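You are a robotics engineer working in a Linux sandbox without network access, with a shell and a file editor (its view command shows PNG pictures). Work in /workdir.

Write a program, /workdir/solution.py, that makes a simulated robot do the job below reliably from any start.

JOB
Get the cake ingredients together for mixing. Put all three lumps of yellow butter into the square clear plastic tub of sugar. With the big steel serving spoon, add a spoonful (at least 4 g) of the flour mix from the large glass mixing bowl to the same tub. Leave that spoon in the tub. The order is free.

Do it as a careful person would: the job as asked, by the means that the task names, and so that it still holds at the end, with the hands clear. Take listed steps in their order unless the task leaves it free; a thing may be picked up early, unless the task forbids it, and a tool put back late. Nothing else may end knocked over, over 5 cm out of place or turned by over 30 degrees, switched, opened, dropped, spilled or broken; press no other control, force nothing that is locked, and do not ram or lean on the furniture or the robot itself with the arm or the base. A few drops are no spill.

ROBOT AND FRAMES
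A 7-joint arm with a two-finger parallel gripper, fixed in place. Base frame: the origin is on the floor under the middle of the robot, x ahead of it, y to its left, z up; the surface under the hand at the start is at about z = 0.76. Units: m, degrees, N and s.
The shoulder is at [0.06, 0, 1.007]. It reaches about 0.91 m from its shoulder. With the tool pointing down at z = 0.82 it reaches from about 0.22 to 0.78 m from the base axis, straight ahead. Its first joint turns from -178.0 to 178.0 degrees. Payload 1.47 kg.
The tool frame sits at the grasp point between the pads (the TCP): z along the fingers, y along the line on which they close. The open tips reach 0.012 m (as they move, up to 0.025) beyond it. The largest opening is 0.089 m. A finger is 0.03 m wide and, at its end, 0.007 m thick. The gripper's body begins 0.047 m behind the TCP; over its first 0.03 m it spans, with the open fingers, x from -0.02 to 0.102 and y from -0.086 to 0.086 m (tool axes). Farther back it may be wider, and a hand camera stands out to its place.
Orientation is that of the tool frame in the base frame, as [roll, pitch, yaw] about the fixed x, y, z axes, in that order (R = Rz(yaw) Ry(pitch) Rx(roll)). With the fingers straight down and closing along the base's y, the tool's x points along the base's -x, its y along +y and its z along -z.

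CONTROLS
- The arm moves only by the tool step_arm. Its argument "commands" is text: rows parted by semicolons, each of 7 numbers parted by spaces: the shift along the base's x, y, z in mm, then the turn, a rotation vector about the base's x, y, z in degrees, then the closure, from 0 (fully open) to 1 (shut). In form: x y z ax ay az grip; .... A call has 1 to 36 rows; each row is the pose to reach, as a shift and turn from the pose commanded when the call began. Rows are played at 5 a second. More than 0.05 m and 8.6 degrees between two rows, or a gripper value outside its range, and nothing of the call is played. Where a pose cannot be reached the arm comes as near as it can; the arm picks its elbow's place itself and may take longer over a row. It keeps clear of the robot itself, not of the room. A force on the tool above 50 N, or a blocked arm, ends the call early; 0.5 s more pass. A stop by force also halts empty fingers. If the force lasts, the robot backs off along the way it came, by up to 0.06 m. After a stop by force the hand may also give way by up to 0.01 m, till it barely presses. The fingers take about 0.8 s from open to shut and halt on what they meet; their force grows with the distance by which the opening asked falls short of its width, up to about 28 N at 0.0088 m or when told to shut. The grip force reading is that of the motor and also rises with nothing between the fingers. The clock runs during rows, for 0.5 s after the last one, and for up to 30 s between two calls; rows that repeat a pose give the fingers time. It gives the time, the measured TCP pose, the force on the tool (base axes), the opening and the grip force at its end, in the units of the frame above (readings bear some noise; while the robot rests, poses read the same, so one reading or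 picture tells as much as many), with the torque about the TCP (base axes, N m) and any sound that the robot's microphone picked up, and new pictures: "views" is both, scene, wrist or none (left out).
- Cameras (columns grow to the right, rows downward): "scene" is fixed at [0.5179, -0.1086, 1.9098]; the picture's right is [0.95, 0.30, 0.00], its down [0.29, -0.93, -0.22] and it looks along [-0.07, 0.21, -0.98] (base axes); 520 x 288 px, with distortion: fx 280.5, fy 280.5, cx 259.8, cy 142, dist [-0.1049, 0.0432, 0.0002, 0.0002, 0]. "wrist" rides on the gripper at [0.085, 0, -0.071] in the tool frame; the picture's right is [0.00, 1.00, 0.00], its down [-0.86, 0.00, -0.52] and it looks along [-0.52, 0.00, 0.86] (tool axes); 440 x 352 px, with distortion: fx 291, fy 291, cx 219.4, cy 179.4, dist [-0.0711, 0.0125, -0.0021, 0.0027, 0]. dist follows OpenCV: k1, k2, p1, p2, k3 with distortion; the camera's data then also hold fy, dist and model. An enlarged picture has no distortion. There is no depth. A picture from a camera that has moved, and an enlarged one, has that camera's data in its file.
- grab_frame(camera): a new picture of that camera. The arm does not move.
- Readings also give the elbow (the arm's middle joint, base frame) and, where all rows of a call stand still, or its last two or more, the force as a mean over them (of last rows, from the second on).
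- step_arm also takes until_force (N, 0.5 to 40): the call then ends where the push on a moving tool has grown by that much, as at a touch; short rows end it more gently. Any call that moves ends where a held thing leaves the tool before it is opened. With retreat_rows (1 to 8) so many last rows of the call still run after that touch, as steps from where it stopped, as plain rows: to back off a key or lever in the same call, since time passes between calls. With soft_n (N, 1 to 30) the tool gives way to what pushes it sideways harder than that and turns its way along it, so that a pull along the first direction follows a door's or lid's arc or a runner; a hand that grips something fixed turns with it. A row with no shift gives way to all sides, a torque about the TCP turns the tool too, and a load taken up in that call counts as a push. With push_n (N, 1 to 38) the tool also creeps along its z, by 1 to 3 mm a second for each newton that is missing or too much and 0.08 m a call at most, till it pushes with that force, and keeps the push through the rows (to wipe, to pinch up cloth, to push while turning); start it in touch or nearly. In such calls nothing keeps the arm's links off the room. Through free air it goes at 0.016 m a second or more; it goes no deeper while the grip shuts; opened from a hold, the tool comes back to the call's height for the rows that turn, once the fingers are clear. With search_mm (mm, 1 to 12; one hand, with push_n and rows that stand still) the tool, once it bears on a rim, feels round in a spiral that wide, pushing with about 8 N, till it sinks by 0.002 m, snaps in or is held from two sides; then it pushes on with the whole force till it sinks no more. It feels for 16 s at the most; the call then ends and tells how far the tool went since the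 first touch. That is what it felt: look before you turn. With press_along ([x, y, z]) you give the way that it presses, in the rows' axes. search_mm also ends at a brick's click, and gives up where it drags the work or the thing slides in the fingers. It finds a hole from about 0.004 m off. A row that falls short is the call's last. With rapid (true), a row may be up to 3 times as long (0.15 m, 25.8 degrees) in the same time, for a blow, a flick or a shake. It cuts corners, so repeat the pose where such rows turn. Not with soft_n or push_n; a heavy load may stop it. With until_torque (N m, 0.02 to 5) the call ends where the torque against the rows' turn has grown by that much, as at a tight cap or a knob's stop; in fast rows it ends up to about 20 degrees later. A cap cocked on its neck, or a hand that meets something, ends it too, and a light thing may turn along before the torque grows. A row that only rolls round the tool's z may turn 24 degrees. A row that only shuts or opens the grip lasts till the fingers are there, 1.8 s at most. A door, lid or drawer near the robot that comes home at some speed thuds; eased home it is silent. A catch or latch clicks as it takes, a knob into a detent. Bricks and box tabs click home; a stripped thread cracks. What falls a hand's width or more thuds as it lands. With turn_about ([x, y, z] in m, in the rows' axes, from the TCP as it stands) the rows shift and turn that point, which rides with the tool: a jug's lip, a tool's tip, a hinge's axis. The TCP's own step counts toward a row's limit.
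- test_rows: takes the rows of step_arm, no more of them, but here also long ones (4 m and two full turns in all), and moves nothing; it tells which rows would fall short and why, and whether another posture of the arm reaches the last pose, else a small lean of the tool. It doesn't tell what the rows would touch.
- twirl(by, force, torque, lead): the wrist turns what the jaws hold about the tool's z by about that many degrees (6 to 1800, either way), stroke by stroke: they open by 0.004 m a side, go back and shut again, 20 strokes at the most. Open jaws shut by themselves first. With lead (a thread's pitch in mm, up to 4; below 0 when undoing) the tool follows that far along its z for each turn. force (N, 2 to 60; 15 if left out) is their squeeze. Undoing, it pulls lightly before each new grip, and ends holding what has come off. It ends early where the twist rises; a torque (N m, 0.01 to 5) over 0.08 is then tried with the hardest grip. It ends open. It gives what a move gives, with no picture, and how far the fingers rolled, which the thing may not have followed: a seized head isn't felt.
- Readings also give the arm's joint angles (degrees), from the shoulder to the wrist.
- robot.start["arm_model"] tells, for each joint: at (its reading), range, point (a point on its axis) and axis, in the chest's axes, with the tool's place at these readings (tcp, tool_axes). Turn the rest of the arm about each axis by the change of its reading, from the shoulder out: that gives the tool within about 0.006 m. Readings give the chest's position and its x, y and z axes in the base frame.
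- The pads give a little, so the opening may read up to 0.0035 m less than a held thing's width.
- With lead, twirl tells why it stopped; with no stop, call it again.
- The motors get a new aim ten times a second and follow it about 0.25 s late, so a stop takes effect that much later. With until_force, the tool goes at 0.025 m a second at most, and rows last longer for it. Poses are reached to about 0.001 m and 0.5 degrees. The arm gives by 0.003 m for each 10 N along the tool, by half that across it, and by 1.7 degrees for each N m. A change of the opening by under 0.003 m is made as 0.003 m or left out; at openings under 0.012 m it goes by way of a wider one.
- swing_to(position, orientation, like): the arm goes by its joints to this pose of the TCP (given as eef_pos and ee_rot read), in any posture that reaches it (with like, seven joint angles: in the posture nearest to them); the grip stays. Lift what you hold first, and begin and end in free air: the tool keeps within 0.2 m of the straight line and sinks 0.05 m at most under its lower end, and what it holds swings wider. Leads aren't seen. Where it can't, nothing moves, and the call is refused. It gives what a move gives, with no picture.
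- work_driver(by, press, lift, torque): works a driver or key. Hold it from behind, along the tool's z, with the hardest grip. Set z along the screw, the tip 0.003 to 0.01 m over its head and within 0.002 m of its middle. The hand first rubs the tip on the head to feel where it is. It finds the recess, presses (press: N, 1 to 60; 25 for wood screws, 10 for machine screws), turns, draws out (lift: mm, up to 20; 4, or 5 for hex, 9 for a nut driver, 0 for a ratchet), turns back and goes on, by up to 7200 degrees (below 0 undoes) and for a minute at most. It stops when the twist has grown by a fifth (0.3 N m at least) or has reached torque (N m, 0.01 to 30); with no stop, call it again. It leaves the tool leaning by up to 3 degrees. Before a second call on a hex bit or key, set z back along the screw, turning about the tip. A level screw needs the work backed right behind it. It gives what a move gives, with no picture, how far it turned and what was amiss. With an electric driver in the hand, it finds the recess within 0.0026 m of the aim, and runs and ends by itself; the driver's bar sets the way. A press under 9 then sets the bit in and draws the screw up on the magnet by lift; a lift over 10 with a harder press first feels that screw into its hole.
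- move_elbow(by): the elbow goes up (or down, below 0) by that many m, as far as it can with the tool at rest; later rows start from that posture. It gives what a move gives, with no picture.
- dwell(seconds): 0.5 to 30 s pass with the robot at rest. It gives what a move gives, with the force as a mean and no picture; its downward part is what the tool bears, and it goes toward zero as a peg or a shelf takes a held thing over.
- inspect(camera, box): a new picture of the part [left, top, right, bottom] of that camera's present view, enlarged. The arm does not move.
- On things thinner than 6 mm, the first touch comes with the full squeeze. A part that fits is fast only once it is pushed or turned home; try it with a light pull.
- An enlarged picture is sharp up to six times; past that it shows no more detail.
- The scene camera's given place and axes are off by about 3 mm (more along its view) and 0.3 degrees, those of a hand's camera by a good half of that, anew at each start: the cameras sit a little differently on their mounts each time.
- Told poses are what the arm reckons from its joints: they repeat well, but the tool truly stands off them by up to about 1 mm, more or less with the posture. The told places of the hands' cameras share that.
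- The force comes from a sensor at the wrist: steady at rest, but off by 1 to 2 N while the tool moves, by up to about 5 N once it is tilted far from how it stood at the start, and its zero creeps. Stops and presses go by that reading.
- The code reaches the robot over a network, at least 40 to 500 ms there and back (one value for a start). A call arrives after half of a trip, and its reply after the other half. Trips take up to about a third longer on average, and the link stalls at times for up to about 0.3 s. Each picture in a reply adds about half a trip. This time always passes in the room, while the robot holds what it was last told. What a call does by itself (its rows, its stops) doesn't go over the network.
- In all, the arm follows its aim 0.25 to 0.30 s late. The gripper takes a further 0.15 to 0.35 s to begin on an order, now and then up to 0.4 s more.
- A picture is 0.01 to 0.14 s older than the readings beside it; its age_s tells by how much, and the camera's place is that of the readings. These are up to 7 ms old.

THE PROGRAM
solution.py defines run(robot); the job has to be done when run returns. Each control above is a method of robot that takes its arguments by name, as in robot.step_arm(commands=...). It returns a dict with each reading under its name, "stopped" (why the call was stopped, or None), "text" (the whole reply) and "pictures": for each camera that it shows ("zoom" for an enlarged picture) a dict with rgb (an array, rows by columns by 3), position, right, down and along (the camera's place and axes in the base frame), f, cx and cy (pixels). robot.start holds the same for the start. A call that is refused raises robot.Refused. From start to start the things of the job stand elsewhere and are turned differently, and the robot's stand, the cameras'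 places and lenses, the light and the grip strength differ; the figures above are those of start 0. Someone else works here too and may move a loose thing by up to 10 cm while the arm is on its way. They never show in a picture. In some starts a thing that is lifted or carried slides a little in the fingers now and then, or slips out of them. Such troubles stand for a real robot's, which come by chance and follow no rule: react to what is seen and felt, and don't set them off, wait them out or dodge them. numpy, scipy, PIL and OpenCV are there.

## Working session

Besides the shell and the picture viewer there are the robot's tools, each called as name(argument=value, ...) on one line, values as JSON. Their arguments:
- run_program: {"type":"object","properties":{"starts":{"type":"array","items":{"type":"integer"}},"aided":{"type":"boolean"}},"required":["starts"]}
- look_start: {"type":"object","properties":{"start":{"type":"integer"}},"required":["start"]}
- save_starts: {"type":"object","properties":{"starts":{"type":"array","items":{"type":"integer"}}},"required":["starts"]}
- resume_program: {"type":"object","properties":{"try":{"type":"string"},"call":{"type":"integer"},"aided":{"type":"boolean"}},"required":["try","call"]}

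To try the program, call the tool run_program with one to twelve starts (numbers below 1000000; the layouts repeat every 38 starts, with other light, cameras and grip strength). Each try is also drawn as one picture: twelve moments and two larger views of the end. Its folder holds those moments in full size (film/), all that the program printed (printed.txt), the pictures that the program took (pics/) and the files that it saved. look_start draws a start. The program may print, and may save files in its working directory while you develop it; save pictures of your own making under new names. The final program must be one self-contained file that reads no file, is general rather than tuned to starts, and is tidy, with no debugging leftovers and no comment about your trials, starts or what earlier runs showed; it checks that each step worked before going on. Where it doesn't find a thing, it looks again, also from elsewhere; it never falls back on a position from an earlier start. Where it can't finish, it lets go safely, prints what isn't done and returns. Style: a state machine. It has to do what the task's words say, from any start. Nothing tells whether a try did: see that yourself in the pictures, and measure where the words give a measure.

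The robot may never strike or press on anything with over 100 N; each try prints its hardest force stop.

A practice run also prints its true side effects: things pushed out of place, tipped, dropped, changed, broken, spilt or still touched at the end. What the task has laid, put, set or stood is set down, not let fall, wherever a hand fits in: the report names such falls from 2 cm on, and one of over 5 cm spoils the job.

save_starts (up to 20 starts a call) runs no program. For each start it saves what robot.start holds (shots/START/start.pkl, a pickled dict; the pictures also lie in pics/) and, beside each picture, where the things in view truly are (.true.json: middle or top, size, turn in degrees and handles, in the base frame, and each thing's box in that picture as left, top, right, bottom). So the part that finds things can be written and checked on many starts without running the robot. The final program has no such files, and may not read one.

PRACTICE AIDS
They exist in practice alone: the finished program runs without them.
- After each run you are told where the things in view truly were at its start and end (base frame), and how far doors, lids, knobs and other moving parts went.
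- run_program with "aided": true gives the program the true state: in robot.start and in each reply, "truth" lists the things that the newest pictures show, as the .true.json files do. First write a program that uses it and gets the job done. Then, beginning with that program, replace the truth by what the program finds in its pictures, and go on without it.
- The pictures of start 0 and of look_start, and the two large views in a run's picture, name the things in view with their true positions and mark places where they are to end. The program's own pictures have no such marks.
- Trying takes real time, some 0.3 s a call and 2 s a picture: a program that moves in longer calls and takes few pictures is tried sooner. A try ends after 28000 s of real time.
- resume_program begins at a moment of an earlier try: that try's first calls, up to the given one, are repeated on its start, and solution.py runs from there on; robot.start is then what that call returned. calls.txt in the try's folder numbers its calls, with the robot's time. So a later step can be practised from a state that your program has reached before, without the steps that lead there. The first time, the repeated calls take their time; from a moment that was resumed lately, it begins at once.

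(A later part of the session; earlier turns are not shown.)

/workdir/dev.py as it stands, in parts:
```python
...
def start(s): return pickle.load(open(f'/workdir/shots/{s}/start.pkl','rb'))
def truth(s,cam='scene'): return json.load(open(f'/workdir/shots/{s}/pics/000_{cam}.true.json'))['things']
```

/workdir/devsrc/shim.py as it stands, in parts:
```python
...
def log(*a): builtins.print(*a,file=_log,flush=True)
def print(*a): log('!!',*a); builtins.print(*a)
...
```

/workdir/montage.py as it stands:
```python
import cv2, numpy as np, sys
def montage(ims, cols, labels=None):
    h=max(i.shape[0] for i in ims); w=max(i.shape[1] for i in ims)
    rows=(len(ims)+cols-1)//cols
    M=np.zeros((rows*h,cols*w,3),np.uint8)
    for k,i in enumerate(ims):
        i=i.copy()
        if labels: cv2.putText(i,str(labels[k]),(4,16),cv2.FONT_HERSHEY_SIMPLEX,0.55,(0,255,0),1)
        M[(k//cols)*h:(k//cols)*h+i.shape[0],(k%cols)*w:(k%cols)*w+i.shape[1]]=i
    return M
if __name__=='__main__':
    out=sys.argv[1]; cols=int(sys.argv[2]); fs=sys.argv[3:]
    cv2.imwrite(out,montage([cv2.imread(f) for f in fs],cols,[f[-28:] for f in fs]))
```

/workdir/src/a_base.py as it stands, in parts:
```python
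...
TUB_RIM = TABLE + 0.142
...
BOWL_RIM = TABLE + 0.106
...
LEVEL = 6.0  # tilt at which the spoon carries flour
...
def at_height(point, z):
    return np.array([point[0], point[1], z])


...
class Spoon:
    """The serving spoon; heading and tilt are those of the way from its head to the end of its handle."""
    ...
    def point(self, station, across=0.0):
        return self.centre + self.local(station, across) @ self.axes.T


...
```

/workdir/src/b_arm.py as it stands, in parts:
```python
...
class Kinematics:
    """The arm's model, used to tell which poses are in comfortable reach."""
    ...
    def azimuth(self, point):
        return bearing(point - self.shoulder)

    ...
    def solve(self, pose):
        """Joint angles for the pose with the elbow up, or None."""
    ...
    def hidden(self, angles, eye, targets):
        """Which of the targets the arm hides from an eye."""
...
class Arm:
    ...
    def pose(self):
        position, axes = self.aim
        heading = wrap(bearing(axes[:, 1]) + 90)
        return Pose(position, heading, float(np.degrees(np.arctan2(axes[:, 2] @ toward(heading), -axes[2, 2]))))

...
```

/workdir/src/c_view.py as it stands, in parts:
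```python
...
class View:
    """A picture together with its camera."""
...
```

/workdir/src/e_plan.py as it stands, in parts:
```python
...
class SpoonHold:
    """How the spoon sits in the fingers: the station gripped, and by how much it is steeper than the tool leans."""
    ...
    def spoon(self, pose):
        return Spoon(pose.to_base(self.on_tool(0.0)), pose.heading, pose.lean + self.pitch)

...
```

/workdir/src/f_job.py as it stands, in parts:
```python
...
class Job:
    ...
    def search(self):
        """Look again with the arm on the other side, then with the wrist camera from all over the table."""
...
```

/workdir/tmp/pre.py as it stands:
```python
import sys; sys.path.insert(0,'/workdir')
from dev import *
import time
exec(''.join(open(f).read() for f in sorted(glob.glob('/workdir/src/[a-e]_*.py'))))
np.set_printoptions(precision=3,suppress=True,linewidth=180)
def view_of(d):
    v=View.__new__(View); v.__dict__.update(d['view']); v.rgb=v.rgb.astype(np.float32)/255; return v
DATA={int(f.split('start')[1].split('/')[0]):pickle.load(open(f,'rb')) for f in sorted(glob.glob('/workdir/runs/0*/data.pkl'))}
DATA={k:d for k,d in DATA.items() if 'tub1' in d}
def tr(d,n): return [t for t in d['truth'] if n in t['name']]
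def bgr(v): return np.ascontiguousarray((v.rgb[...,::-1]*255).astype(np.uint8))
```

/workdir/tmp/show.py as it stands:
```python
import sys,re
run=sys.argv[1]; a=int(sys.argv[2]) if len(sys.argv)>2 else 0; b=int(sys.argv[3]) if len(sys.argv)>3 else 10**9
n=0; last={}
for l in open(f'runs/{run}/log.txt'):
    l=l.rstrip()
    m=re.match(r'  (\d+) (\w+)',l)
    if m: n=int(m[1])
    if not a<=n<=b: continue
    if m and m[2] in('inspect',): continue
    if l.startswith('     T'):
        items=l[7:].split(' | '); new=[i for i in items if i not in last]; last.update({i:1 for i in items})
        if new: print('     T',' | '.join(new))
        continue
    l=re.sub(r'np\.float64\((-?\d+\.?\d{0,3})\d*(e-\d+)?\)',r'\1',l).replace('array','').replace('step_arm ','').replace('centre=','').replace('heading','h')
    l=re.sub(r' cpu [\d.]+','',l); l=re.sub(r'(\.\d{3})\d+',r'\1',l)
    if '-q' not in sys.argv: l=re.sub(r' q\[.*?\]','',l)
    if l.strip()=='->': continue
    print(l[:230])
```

```bash
cd /workdir; grep -h dwell runs/018_start*/log.txt | sed -E 's/ p\[.*\] rot\[[^]]*\]//; s/ q\[.*//' | head -40; ls tmp runs/012_start2/pics | head -100
```

```text
  128 dwell t250.4 F[0.03, 0.21, -0.53] M[-0.01, 0.03, 0.0] gap 0.0087 sq 28.3
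  129 dwell t255.1 F[0.03, 0.26, -0.51] M[0.0, 0.05, 0.0] gap 0.0087 sq 27.9
  131 dwell t261.1 F[0.18, 0.21, -0.43] M[0.01, 0.13, -0.04] gap 0.0087 sq 28.0
  133 dwell t266.4 F[0.21, 0.35, -0.36] M[-0.03, 0.05, 0.0] gap 0.0087 sq 28.1
  134 dwell t271.0 F[0.19, 0.33, -0.38] M[-0.03, 0.05, 0.0] gap 0.0087 sq 27.9
  78 dwell t164.9 F[-0.71, 0.07, 0.15] M[-0.01, -0.08, 0.0] gap 0.0319 sq 22.1
  165 dwell t366.2 F[-0.2, 0.16, -0.48] M[0.04, -0.02, 0.01] gap 0.0087 sq 25.1
  166 dwell t371.0 F[-0.2, 0.19, -0.48] M[0.02, -0.01, 0.0] gap 0.0087 sq 24.7
  168 dwell t377.6 F[-0.1, 2.01, -0.62] M[-0.19, -0.02, -0.03] gap 0.0087 sq 25.1
  170 dwell t383.3 F[-0.33, 0.06, -0.15] M[0.03, -0.05, 0.0] gap 0.0087 sq 24.6
  171 dwell t388.2 F[-0.33, 0.05, -0.15] M[0.01, -0.05, 0.0] gap 0.0087 sq 24.8
  66 dwell t127.6 F[-0.1, -0.17, -0.01] M[0.01, -0.02, -0.05] gap 0.0357 sq 0.0
  147 dwell t298.1 F[-0.19, 0.06, -0.74] M[0.02, -0.05, -0.03] gap 0.0092 sq 28.1
  148 dwell t302.7 F[-0.2, 0.05, -0.75] M[0.03, -0.04, -0.03] gap 0.0092 sq 27.9
  150 dwell t308.8 F[-0.18, 0.18, -0.47] M[-0.02, -0.03, -0.11] gap 0.0092 sq 28.2
  152 dwell t314.1 F[0.1, 0.09, -0.82] M[0.01, -0.01, -0.03] gap 0.0092 sq 28.2
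  153 dwell t318.8 F[0.1, 0.09, -0.82] M[0.01, 0.01, -0.03] gap 0.0092 sq 27.8
  144 dwell t296.1 F[-0.38, -0.7, -1.02] M[0.08, -0.05, 0.01] gap 0.0089 sq 25.0
  145 dwell t300.8 F[-0.39, -0.74, -1.05] M[0.07, -0.05, 0.01] gap 0.0089 sq 24.7
  147 dwell t307.1 F[0.21, -0.51, -0.97] M[-0.03, 0.04, -0.04] gap 0.0089 sq 25.0
  149 dwell t312.6 F[0.12, -0.69, -0.88] M[0.07, 0.01, 0.0] gap 0.0089 sq 25.3
  150 dwell t317.3 F[0.1, -0.66, -0.83] M[0.09, 0.02, 0.0] gap 0.0089 sq 25.3
  57 dwell t108.5 F[-0.19, 0.03, 0.18] M[-0.01, -0.01, -0.02] gap 0.0667 sq 0.0
  159 dwell t306.3 F[-0.04, 0.17, -0.76] M[-0.07, -0.03, 0.0] gap 0.0089 sq 27.4
  160 dwell t310.9 F[-0.05, 0.14, -0.75] M[-0.07, -0.04, 0.0] gap 0.0089 sq 28.4
  162 dwell t317.0 F[-3.0, 0.95, 0.17] M[-0.01, -0.22, 0.24] gap 0.0089 sq 27.0
  164 dwell t322.2 F[0.02, 0.26, -0.73] M[-0.06, 0.0, -0.01] gap 0.0089 sq 28.0
  165 dwell t326.7 F[-0.01, 0.26, -0.74] M[-0.06, -0.03, -0.01] gap 0.0089 sq 28.2
  13 dwell t24.9 F[-0.08, 0.41, 0.4] M[-0.05, 0.02, -0.03] gap 0.0601 sq 0.1
  114 dwell t209.8 F[-0.29, 0.35, 0.34] M[-0.08, -0.03, -0.04] gap 0.0293 sq 14.9
  142 dwell t260.2 F[-0.31, 0.39, 0.87] M[-0.09, -0.01, -0.04] gap 0.0293 sq 13.5
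  192 dwell t361.7 F[-0.74, 0.16, -0.79] M[0.03, -0.1, -0.01] gap 0.0088 sq 25.3
  193 dwell t366.3 F[-0.71, 0.18, -0.79] M[0.03, -0.12, -0.01] gap 0.0088 sq 24.4
  195 dwell t372.3 F[-0.85, 1.12, 0.67] M[-0.21, -0.02, -0.15] gap 0.0088 sq 24.9
  197 dwell t377.5 F[-0.24, 0.43, -0.5] M[-0.02, -0.05, 0.0] gap 0.0088 sq 25.6
  198 dwell t382.1 F[-0.25, 0.45, -0.46] M[-0.03, -0.04, -0.01] gap 0.0088 sq 24.6
runs/012_start2/pics:
000_scene.json
000_scene.png
000_wrist.json
000_wrist.png
004_scene.json
004_scene.png
005_zoom.json
005_zoom.png
006_zoom.json
006_zoom.png
007_zoom.json
007_zoom.png
010_wrist.json
010_wrist.png
014_wrist.json
014_wrist.png
023_wrist.json
023_wrist.png
027_wrist.json
027_wrist.png
032_scene.json
032_scene.png
033_zoom.json
033_zoom.png
034_zoom.json
034_zoom.png
037_wrist.json
037_wrist.png
041_wrist.json
041_wrist.png
054_scene.json
054_scene.png
055_zoom.json
055_zoom.png
056_zoom.json
056_zoom.png
059_wrist.json
059_wrist.png
063_wrist.json
063_wrist.png
076_scene.json
076_scene.png
077_zoom.json
077_zoom.png
078_zoom.json
078_zoom.png
081_wrist.json
081_wrist.png
085_wrist.json
085_wrist.png
093_wrist.json
093_wrist.png
097_wrist.json
097_wrist.png
102_scene.json
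102_scene.png
103_zoom.json
103_zoom.png
104_zoom.json
104_zoom.png
106_wrist.json
106_wrist.png
110_wrist.json
110_wrist.png
118_wrist.json
118_wrist.png
122_wrist.json
122_wrist.png
126_scene.json
126_scene.png
127_zoom.json
127_zoom.png
129_wrist.json
129_wrist.png
133_wrist.json
133_wrist.png
135_wrist.json
135_wrist.png
137_wrist.json
137_wrist.png
141_wrist.json
141_wrist.png
142_zoom.json
142_zoom.png
144_wrist.json
144_wrist.png
145_zoom.json
145_zoom.png
153_wrist.json
153_wrist.png
154_zoom.json
154_zoom.png

tmp:
a.png
b.png
b1.py
c1.py
col.py
```

```bash
cd /workdir; python3 tmp/show.py 018_start9 150 400 -q | tail -48
```

```text
STATE survey
  177 t330.9 p[0.131, -0.413, 1.100] rot[-179.9, -10.0, -80.2] F[-0.6, 0.0, -0.3] gap 0.041 sq 0.2 ask 0.040 q[-164, 60, 128, 112, -54, 100, 44]
  178 move_elbow t332.0 p[0.132, -0.413, 1.099] rot[-180.0, -9.9, -80.1] F[-0.5, 0.0, -0.6] gap 0.041 sq 0.0 q[-174, 50, 126, 114, -45, 91, 37]
  179 grab_frame scene
     T piece [0.456, -0.019, 0.802] y-99.0 t39
   -> (Tub(([0.462, 0.012, 0.902]), yaw=27.005), ([ 0.647, -0.264,  0.866]), None, 202)
STATE size_up_spoon
  181 t337.8 p[0.667, -0.272, 1.064] rot[179.8, -19.7, -24.1] F[-0.8, 0.4, -0.1] gap 0.088 sq 0.0 ask 0.088 q[-72, 48, 82, 75, -56, 76, 26]
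  182 grab_frame wrist
   -> (([ 0.655, -0.266,  0.866]), Spoon(([ 0.706, -0.257,  0.833]), h=6.104, tilt=33.564))
STATE grip_spoon
  183 t341.0 p[0.670, -0.26, 0.890] rot[-179.8, -38.5, 5.9] F[-0.6, 0.8, 0.5] gap 0.029 sq 0.2 ask 0.030 q[-89, 70, 80, 104, -76, 37, 6]
  184 t343.9 p[0.702, -0.258, 0.852] rot[-179.7, -38.5, 5.9] F[-0.5, 0.6, 0.9] gap 0.029 sq 0.3 ask 0.030 q[-82, 74, 75, 97, -80, 36, 7]
  185 t345.3 p[0.702, -0.258, 0.852] rot[-179.9, -38.5, 6.1] F[0.0, -0.2, 0.8] gap 0.008 sq 24.9 ask 0.000 q[-82, 74, 75, 97, -80, 35, 7]
  186 grab_frame wrist
     T spoon [0.702, -0.259, 0.833] y-174.0 t33
   -> SpoonHold(station=0.008, pitch=-5)
STATE scoop
  187 t349.4 p[0.732, -0.253, 0.893] rot[179.9, -5.1, 6.3] F[-0.4, 0.7, -1.1] gap 0.008 sq 24.8 ask 0.000 q[-43, 70, 69, 43, -60, 86, -10]
  188 grab_frame wrist
     T spoon [0.722, -0.256, 0.877] y-174.0 t5
   -> SpoonHold(station=0.008, pitch=-1.0)
STATE carry_spoon
  189 t357.0 p[0.475, 0.055, 0.982] rot[-179.8, -7.0, 72.0] F[-0.7, 0.5, -1.1] gap 0.008 sq 24.9 ask 0.000 q[-83, 61, 113, 124, -50, 85, -25]
  190 grab_frame wrist
     T piece [0.448, 0.014, 0.802] y-108.0 t30 | piece [0.455, -0.019, 0.802] y-99.0 t39 | spoon [0.473, 0.045, 0.966] y-108.0 t5
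   -> (Tub(([0.467, 0.009, 0.902]), yaw=26.794), SpoonHold(station=0.008, pitch=-1.0))
STATE pour
  191 t360.1 p[0.493, 0.091, 0.962] rot[179.8, -7.1, 71.9] F[-0.8, 0.1, -0.7] gap 0.008 sq 24.5 ask 0.000 q[-76, 58, 108, 122, -52, 80, -22]
  192 dwell t361.7 p[0.493, 0.091, 0.962] rot[179.8, -7.1, 71.9] F[-0.74, 0.16, -0.79] M[0.03, -0.1, -0.01] gap 0.008 sq 25.3 q[-76, 58, 108, 122, -52, 80, -22]
  193 dwell t366.3 p[0.493, 0.091, 0.962] rot[179.8, -7.1, 71.9] F[-0.71, 0.18, -0.79] M[0.03, -0.12, -0.01] gap 0.008 sq 24.4 q[-76, 58, 108, 122, -52, 80, -22]
  194 t370.7 p[0.471, 0.023, 0.968] rot[-179.8, -61.0, 71.5] F[-1.0, 1.1, 0.8] gap 0.008 sq 25.0 ask 0.000 q[-108, 100, 99, 140, -47, 58, -48]
  195 dwell t372.3 p[0.471, 0.023, 0.968] rot[-179.8, -61.0, 71.5] F[-0.85, 1.12, 0.67] M[-0.21, -0.02, -0.15] gap 0.008 sq 24.9 q[-108, 100, 99, 140, -47, 58, -48]
  196 t375.9 p[0.493, 0.090, 0.963] rot[-179.9, -6.9, 71.8] F[-0.3, 0.5, -0.4] gap 0.008 sq 24.9 ask 0.000 q[-77, 55, 107, 122, -49, 78, -23]
  197 dwell t377.5 p[0.493, 0.090, 0.962] rot[-179.9, -7.0, 71.8] F[-0.24, 0.43, -0.5] M[-0.02, -0.05, 0.0] gap 0.008 sq 25.6 q[-77, 55, 107, 122, -49, 78, -23]
  198 dwell t382.1 p[0.493, 0.090, 0.962] rot[-179.9, -7.0, 71.8] F[-0.25, 0.45, -0.46] M[-0.03, -0.04, -0.01] gap 0.008 sq 24.6 q[-77, 55, 107, 122, -49, 78, -23]
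   -> 33.639
STATE leave_spoon
  199 t387.0 p[0.47, 0.019, 0.952] rot[-179.6, -55.0, 71.5] F[-1.2, 0.8, 0.4] gap 0.008 sq 24.6 ask 0.000 q[-108, 96, 99, 140, -49, 59, -47]
  200 t388.4 p[0.470, 0.02, 0.943] rot[-179.6, -55.0, 71.5] F[-0.4, 0.5, 0.4] gap 0.008 sq 25.5 ask 0.000 q[-108, 96, 98, 140, -49, 59, -48] stopped in row 4: the force on the tool changed by as much as was asked
  201 t389.8 p[0.471, 0.024, 0.94] rot[179.4, -52.1, 72.4] F[-0.9, 0.9, 0.5] gap 0.008 sq 24.8 ask 0.000 q[-107, 94, 98, 141, -51, 58, -47] stopped in row 3: the force on the tool changed by as much as was asked
  202 t391.4 p[0.471, 0.024, 0.94] rot[179.4, -52.1, 72.4] F[-0.9, 1.0, 1.2] gap 0.030 sq 0.0 ask 0.030 q[-107, 94, 98, 141, -51, 58, -47]
  203 t395.2 p[0.456, -0.021, 1.077] rot[-179.8, -52.0, 71.7] F[-0.7, 0.8, 1.1] gap 0.030 sq 0.0 ask 0.030 q[-106, 89, 118, 128, -34, 73, -44]
STATE check
  204 t398.9 p[0.468, 0.009, 1.100] rot[179.8, -19.8, 1.4] F[-0.8, 0.3, 0.1] gap 0.088 sq 0.0 ask 0.088 q[-121, 43, 140, 127, -35, 71, 28]
  205 grab_frame wrist
     T piece [0.498, -0.006, 0.796] y70.0 t96 | tub [0.467, 0.007, 0.831] y27.0 t0 | piece [0.448, 0.014, 0.802] y-107.0 t30 | piece [0.455, -0.018, 0.799] y-100.0 t41 | spoon [0.48, 0.048, 0.881] y-108.0 t36
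!! Done: the butter, about 34 g of flour and the spoon are in the tub.
```

```bash
cd /workdir; for s in 9 3 5 6 8 10; do echo == $s; python3 - <<EOF
import re
st=None;last=None
for l in open('runs/018_start$s/log.txt'):
    if l.startswith('STATE'): st=l.split()[1]
    m=re.search(r'(\d+) (\w+) t[\d.]+ p(\[.*?\]) rot(\[.*?\]).* q(\[.*?\])',l)
    if m:
        q=eval(m[5])
        if last is None or abs(q[2]-last[2])>(8 if $s==9 else 20): print(st,m[1],m[2],m[3],m[4],q); last=q
EOF
done
```

```text
== 9
survey 1 step_arm [0.1319, -0.4136, 1.1001] [-179.9, -10.1, -80.4] [-28, -28, -40, 117, -20, 76, 17]
survey 2 move_elbow [0.1317, -0.4135, 1.1] [-179.9, -10.0, -80.4] [-68, -20, -10, 117, -4, 72, 4]
size_up_lump 8 step_arm [0.3286, 0.2441, 1.0097] [-180.0, -20.1, 42.0] [4, -46, 32, 148, 32, 55, -25]
grip_lump 10 step_arm [0.3233, 0.2344, 0.856] [179.9, -24.9, 28.7] [5, -30, 53, 167, 51, 15, -18]
grip_lump 11 step_arm [0.3239, 0.2345, 0.8011] [180.0, -24.9, 28.7] [-2, -8, 62, 168, 49, -8, -18]
survey 16 step_arm [0.1319, -0.4136, 1.1003] [179.8, -9.9, -80.2] [-61, -20, -16, 117, -7, 72, 6]
size_up_lump 21 step_arm [0.3742, 0.1878, 1.0098] [180.0, -20.0, 30.9] [1, -42, 25, 148, 24, 52, -19]
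grip_lump 23 step_arm [0.37, 0.1782, 0.8575] [-179.8, -14.9, 28.5] [0, -23, 35, 161, 28, 26, -18]
carry_lump 42 step_arm [0.4475, 0.0159, 0.99] [179.9, 20.1, -18.0] [-25, -1, 24, 112, 6, 88, 15]
survey 49 step_arm [0.1315, -0.4138, 1.0999] [180.0, -9.9, -80.2] [-63, -20, -14, 117, -6, 72, 5]
size_up_lump 54 step_arm [0.445, 0.2231, 1.0098] [179.8, -19.9, 30.1] [-6, -24, 33, 136, 19, 46, -14]
grip_lump 56 step_arm [0.4405, 0.2154, 0.8496] [179.9, -14.7, 1.9] [-31, -4, 62, 145, -9, 24, 38]
carry_lump 77 step_arm [0.4784, 0.0062, 0.9902] [-179.8, -10.0, -17.9] [-34, -21, 33, 134, 11, 55, 10]
survey 84 step_arm [0.1317, -0.414, 1.0998] [179.8, -10.0, -80.1] [-70, -20, -8, 117, -4, 72, 3]
size_up_lump 88 step_arm [0.5954, 0.2424, 1.0099] [-180.0, -19.8, 24.1] [-17, 10, 44, 107, -10, 46, 7]
grip_lump 91 step_arm [0.5903, 0.2316, 0.7967] [-179.9, -24.9, 44.4] [-9, 29, 29, 124, -13, 8, -17]
recover 116 step_arm [0.5906, 0.2317, 0.8668] [180.0, -25.0, 44.3] [-17, 21, 39, 123, -6, 18, -21]
survey 117 step_arm [0.1316, -0.4139, 1.0998] [180.0, -9.8, -79.9] [-78, -19, -2, 117, -1, 72, 0]
size_up_lump 121 step_arm [0.5949, 0.243, 1.0094] [-180.0, -19.9, 24.4] [-22, 11, 50, 108, -12, 46, 8]
grip_lump 124 step_arm [0.5892, 0.2322, 0.7965] [-179.9, -25.2, 45.0] [-13, 31, 33, 124, -21, 8, -12]
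recover 144 step_arm [0.5893, 0.2321, 0.8664] [-180.0, -25.2, 45.0] [-23, 23, 45, 124, -13, 18, -16]
survey 145 step_arm [0.1319, -0.4134, 1.0997] [179.9, -9.8, -80.2] [-90, -20, 8, 117, 3, 72, -3]
size_up_lump 149 step_arm [0.5896, 0.2422, 1.0098] [-180.0, -19.8, 24.5] [-33, 13, 62, 108, -16, 46, 11]
grip_lump 151 step_arm [0.5881, 0.2334, 0.8509] [-179.9, -25.0, 45.6] [-28, 28, 49, 123, -26, 18, -8]
grip_lump 152 step_arm [0.5887, 0.2337, 0.7968] [-179.9, -25.0, 45.6] [-18, 33, 38, 123, -33, 11, -4]
carry_lump 170 step_arm [0.4572, -0.0025, 0.9894] [-179.9, 19.9, 72.0] [-98, 20, 116, 120, -34, 84, -43]
release_lump 173 step_arm [0.4618, -0.0066, 0.8711] [179.8, 20.0, 71.9] [-93, -6, 100, 133, -15, 56, -56]
release_lump 175 step_arm [0.4612, -0.0067, 0.9898] [-180.0, 19.9, 72.0] [-99, 19, 115, 120, -33, 84, -44]
survey 177 step_arm [0.1319, -0.4138, 1.1002] [-179.9, -10.0, -80.2] [-164, 60, 128, 112, -54, 100, 44]
size_up_spoon 181 step_arm [0.667, -0.272, 1.0642] [179.8, -19.7, -24.1] [-72, 48, 82, 75, -56, 76, 26]
scoop 187 step_arm [0.7321, -0.2538, 0.8933] [179.9, -5.1, 6.3] [-43, 70, 69, 43, -60, 86, -10]
carry_spoon 189 step_arm [0.4754, 0.055, 0.9828] [-179.8, -7.0, 72.0] [-83, 61, 113, 124, -50, 85, -25]
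pour 194 step_arm [0.4717, 0.0239, 0.9686] [-179.8, -61.0, 71.5] [-108, 100, 99, 140, -47, 58, -48]
leave_spoon 203 step_arm [0.4563, -0.0212, 1.0771] [-179.8, -52.0, 71.7] [-106, 89, 118, 128, -34, 73, -44]
check 204 step_arm [0.468, 0.0091, 1.1001] [179.8, -19.8, 1.4] [-121, 43, 140, 127, -35, 71, 28]
== 3
survey 1 step_arm [0.2107, -0.3922, 1.0999] [-179.9, -10.0, -69.1] [-70, -19, 1, 117, 1, 72, 0]
size_up_lump 6 step_arm [0.4944, 0.4135, 1.0107] [-180.0, -19.8, 43.6] [-6, 16, 54, 104, -18, 48, 12]
carry_lump 40 step_arm [0.5742, 0.0913, 0.9907] [179.8, -19.9, -4.3] [-21, -4, 33, 124, -5, 41, 19]
survey 47 step_arm [0.2104, -0.3921, 1.1] [179.9, -9.8, -68.9] [-58, -19, -9, 117, -4, 72, 3]
size_up_lump 51 step_arm [0.5689, 0.4092, 1.0105] [-179.9, -19.9, 38.8] [8, 24, 38, 90, -20, 52, 12]
survey 81 step_arm [0.2108, -0.3917, 1.0999] [180.0, -10.0, -69.0] [-53, -20, -13, 117, -5, 72, 4]
size_up_lump 86 step_arm [0.6301, 0.2221, 1.01] [179.9, -20.0, 21.4] [-5, 13, 29, 102, -9, 47, 6]
survey 117 step_arm [0.2101, -0.3921, 1.1002] [-179.9, -10.0, -68.9] [-49, -20, -17, 117, -7, 72, 6]
size_up_lump 122 step_arm [0.5694, 0.4135, 1.0101] [179.9, -19.8, 39.0] [14, 24, 31, 89, -16, 51, 10]
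survey 151 step_arm [0.2111, -0.3913, 1.0999] [179.8, -10.0, -69.0] [-69, -20, 0, 118, 0, 72, 0]
size_up_spoon 154 step_arm [0.6789, -0.1177, 1.0646] [-180.0, -19.8, -11.0] [-36, 16, 30, 89, -10, 57, 6]
check 177 step_arm [0.558, 0.0963, 1.0999] [179.9, -20.3, 11.1] [-60, -23, 59, 112, 27, 62, -19]
== 5
survey 1 step_arm [0.2569, -0.3703, 1.1004] [-179.9, -9.9, -61.8] [-31, -22, -25, 117, -10, 73, 9]
size_up_lump 7 step_arm [0.7295, 0.2929, 1.0103] [180.0, -19.8, 23.4] [19, 39, 8, 62, -6, 60, 3]
survey 37 step_arm [0.2569, -0.3706, 1.0999] [179.8, -9.9, -61.9] [-24, -23, -30, 117, -14, 74, 12]
size_up_lump 42 step_arm [0.5681, 0.5577, 1.0099] [179.9, -19.9, 47.7] [37, 49, 23, 47, -20, 67, 7]
survey 69 step_arm [0.2564, -0.3706, 1.0996] [179.9, -10.2, -61.9] [-35, -22, -22, 118, -9, 72, 8]
size_up_lump 74 step_arm [0.5683, 0.5617, 1.0098] [-179.9, -19.8, 47.5] [40, 50, 18, 44, -15, 68, 5]
survey 102 step_arm [0.2563, -0.3713, 1.1001] [-180.0, -10.1, -61.8] [-28, -23, -28, 117, -12, 73, 10]
survey 103 move_elbow [0.2569, -0.3713, 1.1001] [-180.0, -10.1, -61.8] [-53, -20, -7, 117, -3, 72, 2]
size_up_lump 107 step_arm [0.6744, 0.3678, 1.0104] [179.9, -19.9, 31.2] [13, 37, 28, 68, -21, 59, 10]
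survey 133 step_arm [0.2565, -0.3715, 1.1] [-179.8, -10.0, -62.0] [-71, -20, 7, 117, 3, 72, -3]
size_up_spoon 136 step_arm [0.7276, -0.0211, 1.065] [-180.0, -20.0, -1.9] [-28, 26, 36, 77, -19, 61, 10]
carry_spoon 144 step_arm [0.5327, 0.2426, 0.9828] [-180.0, -6.9, 90.4] [-29, 16, 59, 104, -8, 64, -58]
pour 149 step_arm [0.5301, 0.2188, 0.968] [179.8, -61.1, 90.9] [-70, 46, 86, 126, 22, 40, -98]
pour 151 step_arm [0.5294, 0.2882, 0.9626] [-179.9, -7.2, 91.0] [-20, 22, 56, 102, -13, 62, -51]
leave_spoon 154 step_arm [0.5297, 0.214, 0.9524] [179.8, -55.0, 91.0] [-68, 39, 83, 125, 24, 41, -98]
check 159 step_arm [0.5325, 0.2043, 1.1012] [-179.9, -20.2, 23.4] [-116, 11, 143, 111, -9, 58, 6]
== 6
survey 1 step_arm [0.197, -0.397, 1.0996] [-179.9, -9.9, -71.0] [-23, -26, -38, 117, -18, 75, 15]
size_up_lump 7 step_arm [0.6453, 0.0208, 1.0096] [-179.9, -20.1, 2.0] [4, 7, -2, 108, 0, 45, 0]
survey 58 step_arm [0.1976, -0.3964, 1.0999] [179.8, -10.1, -70.8] [-35, -23, -29, 117, -13, 73, 11]
size_up_lump 63 step_arm [0.2787, 0.1784, 1.0094] [179.9, -20.2, 39.2] [13, -63, 20, 159, 25, 64, -21]
survey 96 step_arm [0.1975, -0.3963, 1.0998] [-179.8, -10.0, -71.1] [-52, -20, -15, 117, -6, 72, 5]
size_up_lump 101 step_arm [0.7646, 0.2874, 1.009] [179.9, -19.7, 22.0] [15, 52, 18, 40, -16, 69, 5]
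carry_lump 122 step_arm [0.5367, -0.0215, 0.9897] [-180.0, -10.1, -57.9] [21, -4, -20, 118, -11, 60, 65]
grip_spoon 135 step_arm [0.6726, -0.2629, 0.8903] [-179.9, -38.5, 5.8] [-35, 27, 11, 106, 47, 20, -73]
scoop 139 step_arm [0.7342, -0.2566, 0.8938] [180.0, -4.9, 6.0] [-17, 58, -12, 42, 13, 76, -32]
check 156 step_arm [0.5321, -0.0239, 1.1008] [-180.0, -19.8, -2.6] [41, -22, -37, 118, -17, 60, 13]
== 8
survey 1 step_arm [0.2269, -0.3856, 1.0995] [-179.9, -10.1, -66.4] [-67, -20, 0, 118, 0, 72, 0]
size_up_lump 6 step_arm [0.5591, 0.374, 1.0101] [-179.8, -19.9, 36.8] [-5, 20, 48, 98, -20, 49, 13]
grip_lump 8 step_arm [0.5586, 0.3768, 0.8571] [179.8, -15.1, -46.1] [22, 39, 27, 84, -36, 64, 107]
survey 48 step_arm [0.2265, -0.3857, 1.1005] [-180.0, -9.8, -66.4] [-60, -19, -5, 117, -2, 72, 2]
size_up_lump 52 step_arm [0.6649, 0.1922, 1.0098] [179.8, -20.1, 17.7] [-13, 19, 35, 96, -16, 49, 10]
survey 60 step_arm [0.2268, -0.3852, 1.1003] [-179.9, -9.8, -66.7] [-72, -19, 4, 117, 2, 72, -1]
size_up_lump 64 step_arm [0.2882, 0.3647, 1.0099] [179.9, -20.0, 57.9] [1, -37, 49, 137, 38, 54, -29]
survey 104 step_arm [0.2266, -0.3858, 1.0994] [179.8, -9.9, -66.7] [-56, -20, -8, 117, -4, 72, 3]
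size_up_lump 108 step_arm [0.5947, 0.2625, 1.0103] [179.8, -20.1, 26.0] [-10, 11, 38, 106, -10, 46, 7]
survey 144 step_arm [0.2267, -0.3854, 1.0999] [180.0, -9.9, -66.5] [-84, -20, 15, 117, 6, 72, -5]
size_up_spoon 148 step_arm [0.671, -0.0788, 1.0642] [180.0, -19.9, -7.6] [-49, 16, 48, 93, -16, 57, 10]
check 171 step_arm [0.4581, 0.2152, 1.1006] [-179.8, -20.1, 28.2] [20, -21, 7, 122, 4, 58, -2]
== 10
survey 1 step_arm [0.2752, -0.3583, 1.1012] [-179.9, -9.6, -57.3] [-4, -29, -42, 116, -22, 77, 16]
size_up_lump 8 step_arm [0.5244, 0.4641, 1.0098] [179.9, -19.8, 44.8] [27, 22, 22, 89, -11, 50, 7]
survey 42 step_arm [0.2728, -0.3628, 1.1002] [180.0, -9.9, -59.7] [-33, -21, -22, 117, -9, 73, 8]
size_up_lump 47 step_arm [0.6619, 0.4573, 1.01] [-179.9, -20.1, 37.3] [31, 48, 14, 46, -12, 66, 4]
survey 78 step_arm [0.2724, -0.3629, 1.0996] [-179.9, -9.9, -59.4] [-28, -22, -26, 117, -11, 73, 9]
size_up_lump 83 step_arm [0.6844, 0.2974, 1.0102] [179.9, -20.1, 25.4] [19, 29, 9, 78, -5, 53, 3]
survey 113 step_arm [0.272, -0.363, 1.1002] [-179.9, -10.1, -59.8] [-42, -20, -14, 117, -6, 72, 5]
size_up_spoon 117 step_arm [0.7189, -0.0172, 1.0645] [-179.8, -20.0, -1.8] [-9, 21, 10, 81, -4, 59, 3]
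check 140 step_arm [0.4923, 0.1965, 1.1005] [180.0, -20.2, 24.6] [-33, -26, 46, 118, 25, 62, -19]
```

```bash
cd /workdir; python3 - <<'EOF'
import json,glob,collections
import numpy as np
d=collections.defaultdict(list)
for f in sorted(glob.glob('shots/*/pics/*scene.true.json')):
    j=json.load(open(f))
    items=j if isinstance(j,list) else j.get('things',j)
    for t in items:
        d[t['name']].append(t)
for n,ts in d.items():
    c=np.array([t.get('centre',t.get('top')) for t in ts]); s=np.array([t['size'] for t in ts])
    r=np.hypot(c[:,0]-.06,c[:,1])
    print(f"{n:45s} n{len(ts):3d} top {np.max(c[:,2]+s[:,2]/2):.3f} size {s.max(0)} r {r.min():.2f}-{r.max():.2f}  y {np.percentile(c[:,1],[10,90]).round(2)} x {np.percentile(c[:,0],[10,90]).round(2)}")
EOF
```

```text
butter piece                                  n120 top 0.818 size [0.042 0.055 0.058] r 0.27-0.88  y [0.13 0.52] x [0.32 0.67]
clear plastic tub                             n 40 top 0.902 size [0.121 0.121 0.142] r 0.37-0.67  y [0.02 0.23] x [0.44 0.6 ]
steel serving spoon                           n 40 top 0.839 size [0.245 0.04  0.013] r 0.64-0.71  y [-0.26 -0.01] x [0.7  0.75]
large glass mixing bowl                       n 40 top 0.866 size [0.217 0.212 0.106] r 0.59-0.66  y [-0.27 -0.02] x [0.65 0.7 ]
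small steel whisk                             n  1 top 0.807 size [0.222 0.046 0.048] r 0.72-0.72  y [0.6 0.6] x [0.45 0.45]
```

```bash
cd /workdir; python3 montage.py tmp/a.png 3 shots/{1,3,5,8,9,12,20,31,37}/pics/000_scene.png; ls runs/018_start9 runs/018_start9/film
```

```text
runs/018_start9:
calls.txt
film
film.png
log.txt
pics
printed.txt
solution.py

runs/018_start9/film:
00_0s.png
01_23s.png
02_50s.png
03_75s.png
04_97s.png
05_125s.png
06_151s.png
07_182s.png
08_220s.png
09_271s.png
10_332s.png
11_399s.png
```

View /workdir/tmp/a.png

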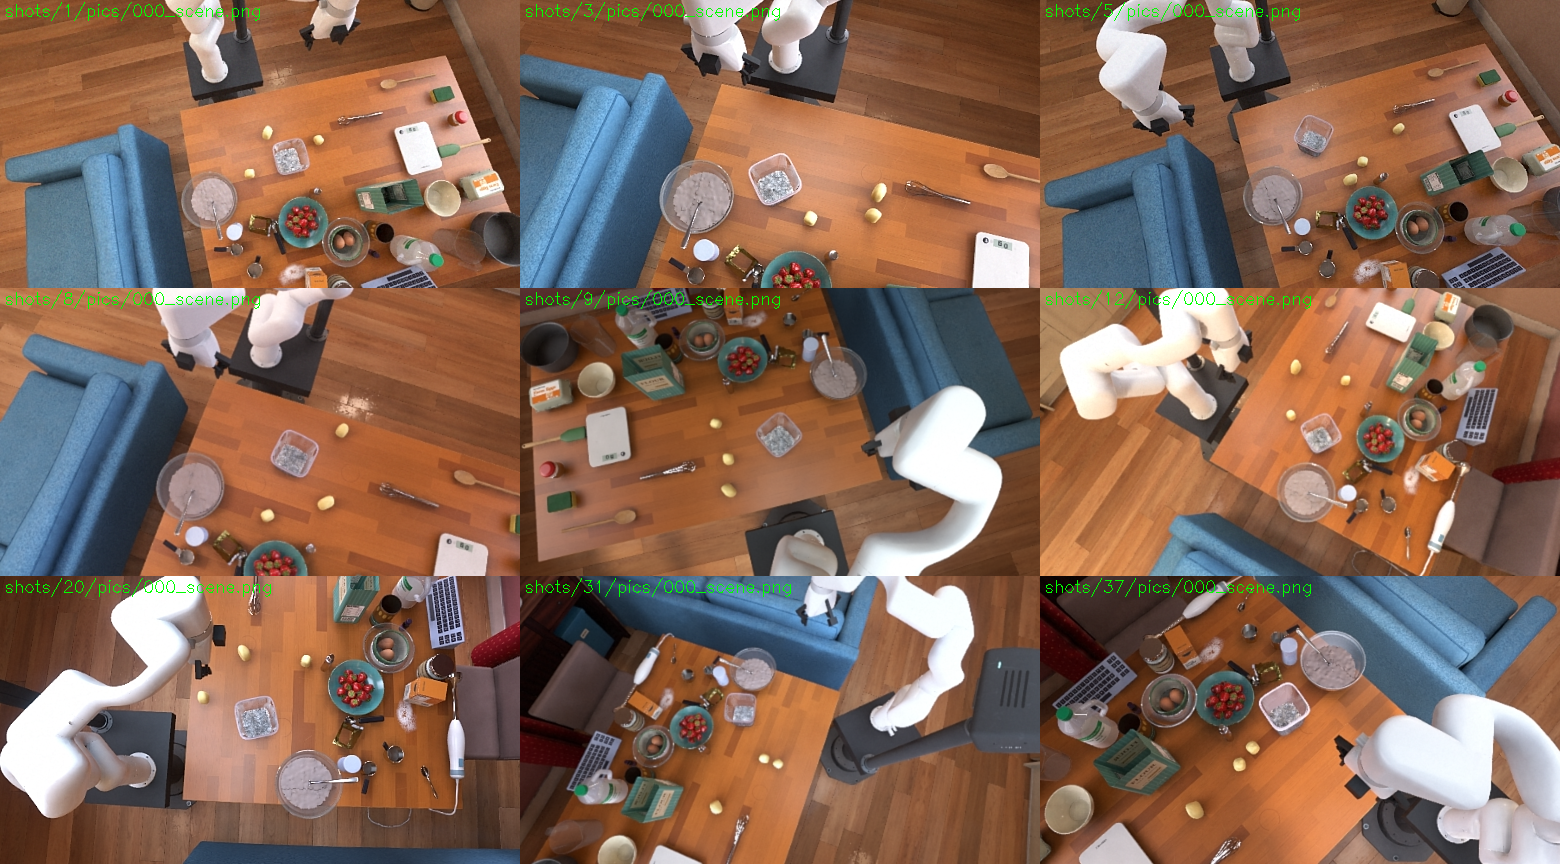

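```bash
cd /workdir; cat dev.py | head -40; cat > tmp/vis.py <<'EOF'
exec(open('/workdir/tmp/pre.py').read())
for s in range(40):
    st=start(s); m=Kinematics(st); v=View(st['pictures']['scene']); T=truth(s)
    bowl=np.array([t for t in T if 'bowl' in t['name']][0]['centre']); tub=[t for t in T if 'tub' in t['name']][0]
    hold=SpoonHold(0.008,3)
    out=''
    for name,c,z in (('bowl',bowl,BOWL_RIM+0.06),('tub',np.array(tub['centre']),TUB_RIM+0.04)):
        out+=f' {name} '
        for h in range(-120,121,15):
            p=hold.pose(Spoon.HEAD,at_height(c,z),m.azimuth(c)+h,LEVEL); q=m.solve(p)
            pts=hold.spoon(p).point(np.array([-0.115,-0.087,-0.087,-0.07]),np.array([0,0.015,-0.015,0]))
            out+='.' if q is None else ('x' if m.hidden(q,v.eye,pts).any() else 'O')
    print(s,out,v.eye.round(2))
EOF
python3 tmp/vis.py
```

```text
import json, glob, numpy as np, cv2, pickle
from montage import montage
def loadpic(path):
    d=json.load(open(path[:-4]+'.json'))
    d={k:(np.array(v,float) if isinstance(v,list) else v) for k,v in d.items()}
    d['rgb']=cv2.imread(path)[...,::-1].copy(); return d
def start(s): return pickle.load(open(f'/workdir/shots/{s}/start.pkl','rb'))
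def truth(s,cam='scene'): return json.load(open(f'/workdir/shots/{s}/pics/000_{cam}.true.json'))['things']
0  bowl xxxxxxxxxxxxxxOOO tub xxxxxxxxxxOOOOOOO [ 0.52 -0.11  1.91]
1  bowl OOOOOOxxxxxxxxxxx tub xxxxxxxxxxxOOOOOO [0.68 0.08 1.86]
2  bowl OOOOOOxxxxxxxxxxx tub OxxxxxxxxxOOOOOOO [0.69 0.03 1.87]
3  bowl OOOOOOOOxxxxxxxxx tub OOOOOxxxxxxxxOOOO [0.79 0.17 1.84]
4  bowl OOOOOOxxxxxxxxxxx tub OOOxxxxxxxxxOOOOO [0.65 0.16 1.95]
5  bowl OOOOO.......xOOOO tub OOxxxxxxxOOOOOOOO [0.87 0.03 1.86]
6  bowl OOOO.........xxxx tub OOOOxxxxxxxxOOOOO [ 0.71 -0.08  1.93]
7  bowl OOOOOOOxxxxxxxxxx tub OOOOxxxxxxxxOOOOO [0.75 0.11 1.87]
8  bowl OOOOOOOxxxxxxxxxx tub OOxxxxxxxxOOOOOOO [0.7  0.18 1.88]
9  bowl OOOO.........xxxx tub xxxxxxxxxxxxxxxxx [0.26 0.06 1.85]
10  bowl OOOOO.......xxxxx tub OOOOOOxxxxxxxxOOO [0.67 0.4  1.86]
11  bowl OOOOOOOxxxxxxxxxx tub OOOxxxxxxxxxxxxOO [0.55 0.26 1.93]
12  bowl OOOxxxxxxxxxxOOOO tub xxxxxxxxxOOOOOOOO [ 0.65 -0.17  1.84]
13  bowl OOOOOOOxxxxxxxxxx tub OOOxxxxxxxxxOOOOO [0.73 0.1  1.84]
14  bowl OOOO.........xxxx tub OOOxxxxxxxxxOOOOO [0.62 0.08 1.92]
15  bowl OOOO.........xxxx tub OOOOOOOxxxxxxxxOO [0.7  0.32 1.86]
16  bowl OOOOOOOOxxxxxxxxx tub OOOOOOOxxxxxxxOOO [0.66 0.27 1.92]
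17  bowl OOOOOOOOxxxxxxxxx tub OOOOOxxxxxxxxxxxx [0.5  0.29 1.92]
18  bowl xxxxxxxxxxxxxxOOO tub xxxxxxxxxxOOOOOOO [ 0.52 -0.16  1.89]
19  bowl OOxxxxxxxxxxxxxxx tub xxxxxxxxxxxOOOOOO [ 0.54 -0.05  1.87]
20  bowl Oxxxxxxxxxxxxxxxx tub xxxxxxxxxxxxOOOOO [0.5  0.03 1.91]
21  bowl OOOO.........xxxx tub OOOOOOOxxxxxxxxxx [0.55 0.33 1.86]
22  bowl OOOO.........xxxx tub OOOOxxxxxxxxxxOOO [0.58 0.04 1.92]
23  bowl OOOOOOOxxxxxxxxxx tub OOOOxxxxxxxxxxxxx [0.39 0.27 1.89]
24  bowl OOOOOOxxxxxxxxxxx tub OOOxxxxxxxxxxxOOO [0.56 0.13 1.89]
25  bowl OOOOOOxxxxxxxxxxx tub OOOxxxxxxxxxxOOOO [0.58 0.11 1.89]
26  bowl xxxxxxxxxxxxxxxxx tub xxxxxxxxxxxxxOOOO [0.43 0.01 1.92]
27  bowl OOOOOOOOxxxxxxxxx tub OOOOOOxxxxxxxxOOO [0.57 0.29 1.9 ]
28  bowl OOOOOOOxxxxxxxxxx tub OOOxxxxxxxxxOOOOO [0.77 0.24 1.87]
29  bowl OOOOOOOOOxxxxxxxx tub OOOOOOOxxxxxxxxxx [0.24 0.4  1.95]
30  bowl xxxx.........xxxx tub xxxxxxxxxxxxxxxxx [0.27 0.04 1.87]
31  bowl OOOO.........xxxx tub OOO...........xxx [-0.03  0.61  1.9 ]
32  bowl OOOOO.......xxxxx tub OOxxxxxxxxxOOOOOO [0.8  0.1  1.91]
33  bowl OOOOOOOOOOOxxxxxx tub OOOOOOOxxxxxxxxOO [0.62 0.44 1.79]
34  bowl OOOOO.......xxxxx tub OOxxx.......xOOOO [0.7  0.08 1.87]
35  bowl OOOOOO.....xxxxxx tub OOOOOOxxxxxxxOOOO [0.71 0.09 1.85]
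36  bowl OOOOOOOOOOxxxxxxx tub OOOOOOOOxxxxxxxOO [0.63 0.44 1.9 ]
37  bowl OOOO.........xxxx tub OOOO.........xxxx [ 0.43 -0.35  1.87]
38  bowl OOOOOOOxxxxxxxxxx tub OOOOOxxxxxxxxxxxx [0.53 0.27 1.95]
39  bowl OOOOOxxxxxxxxxxxx tub xxxxxxxxxxxxOOOOO [0.48 0.06 1.87]
```

```bash
cd /workdir; fs=""; for s in 3 5 6 8 9 10; do fs="$fs $(ls runs/018_start$s/pics/*_zoom.png | tail -1)"; done; python3 montage.py tmp/a.png 3 $fs; fs=""; for s in 3 5 6 8 9 10; do fs="$fs $(ls runs/018_start$s/pics/*_wrist.png | tail -2 | head -1)"; done; python3 montage.py tmp/b.png 3 $fs
```

```text
(no output)
```

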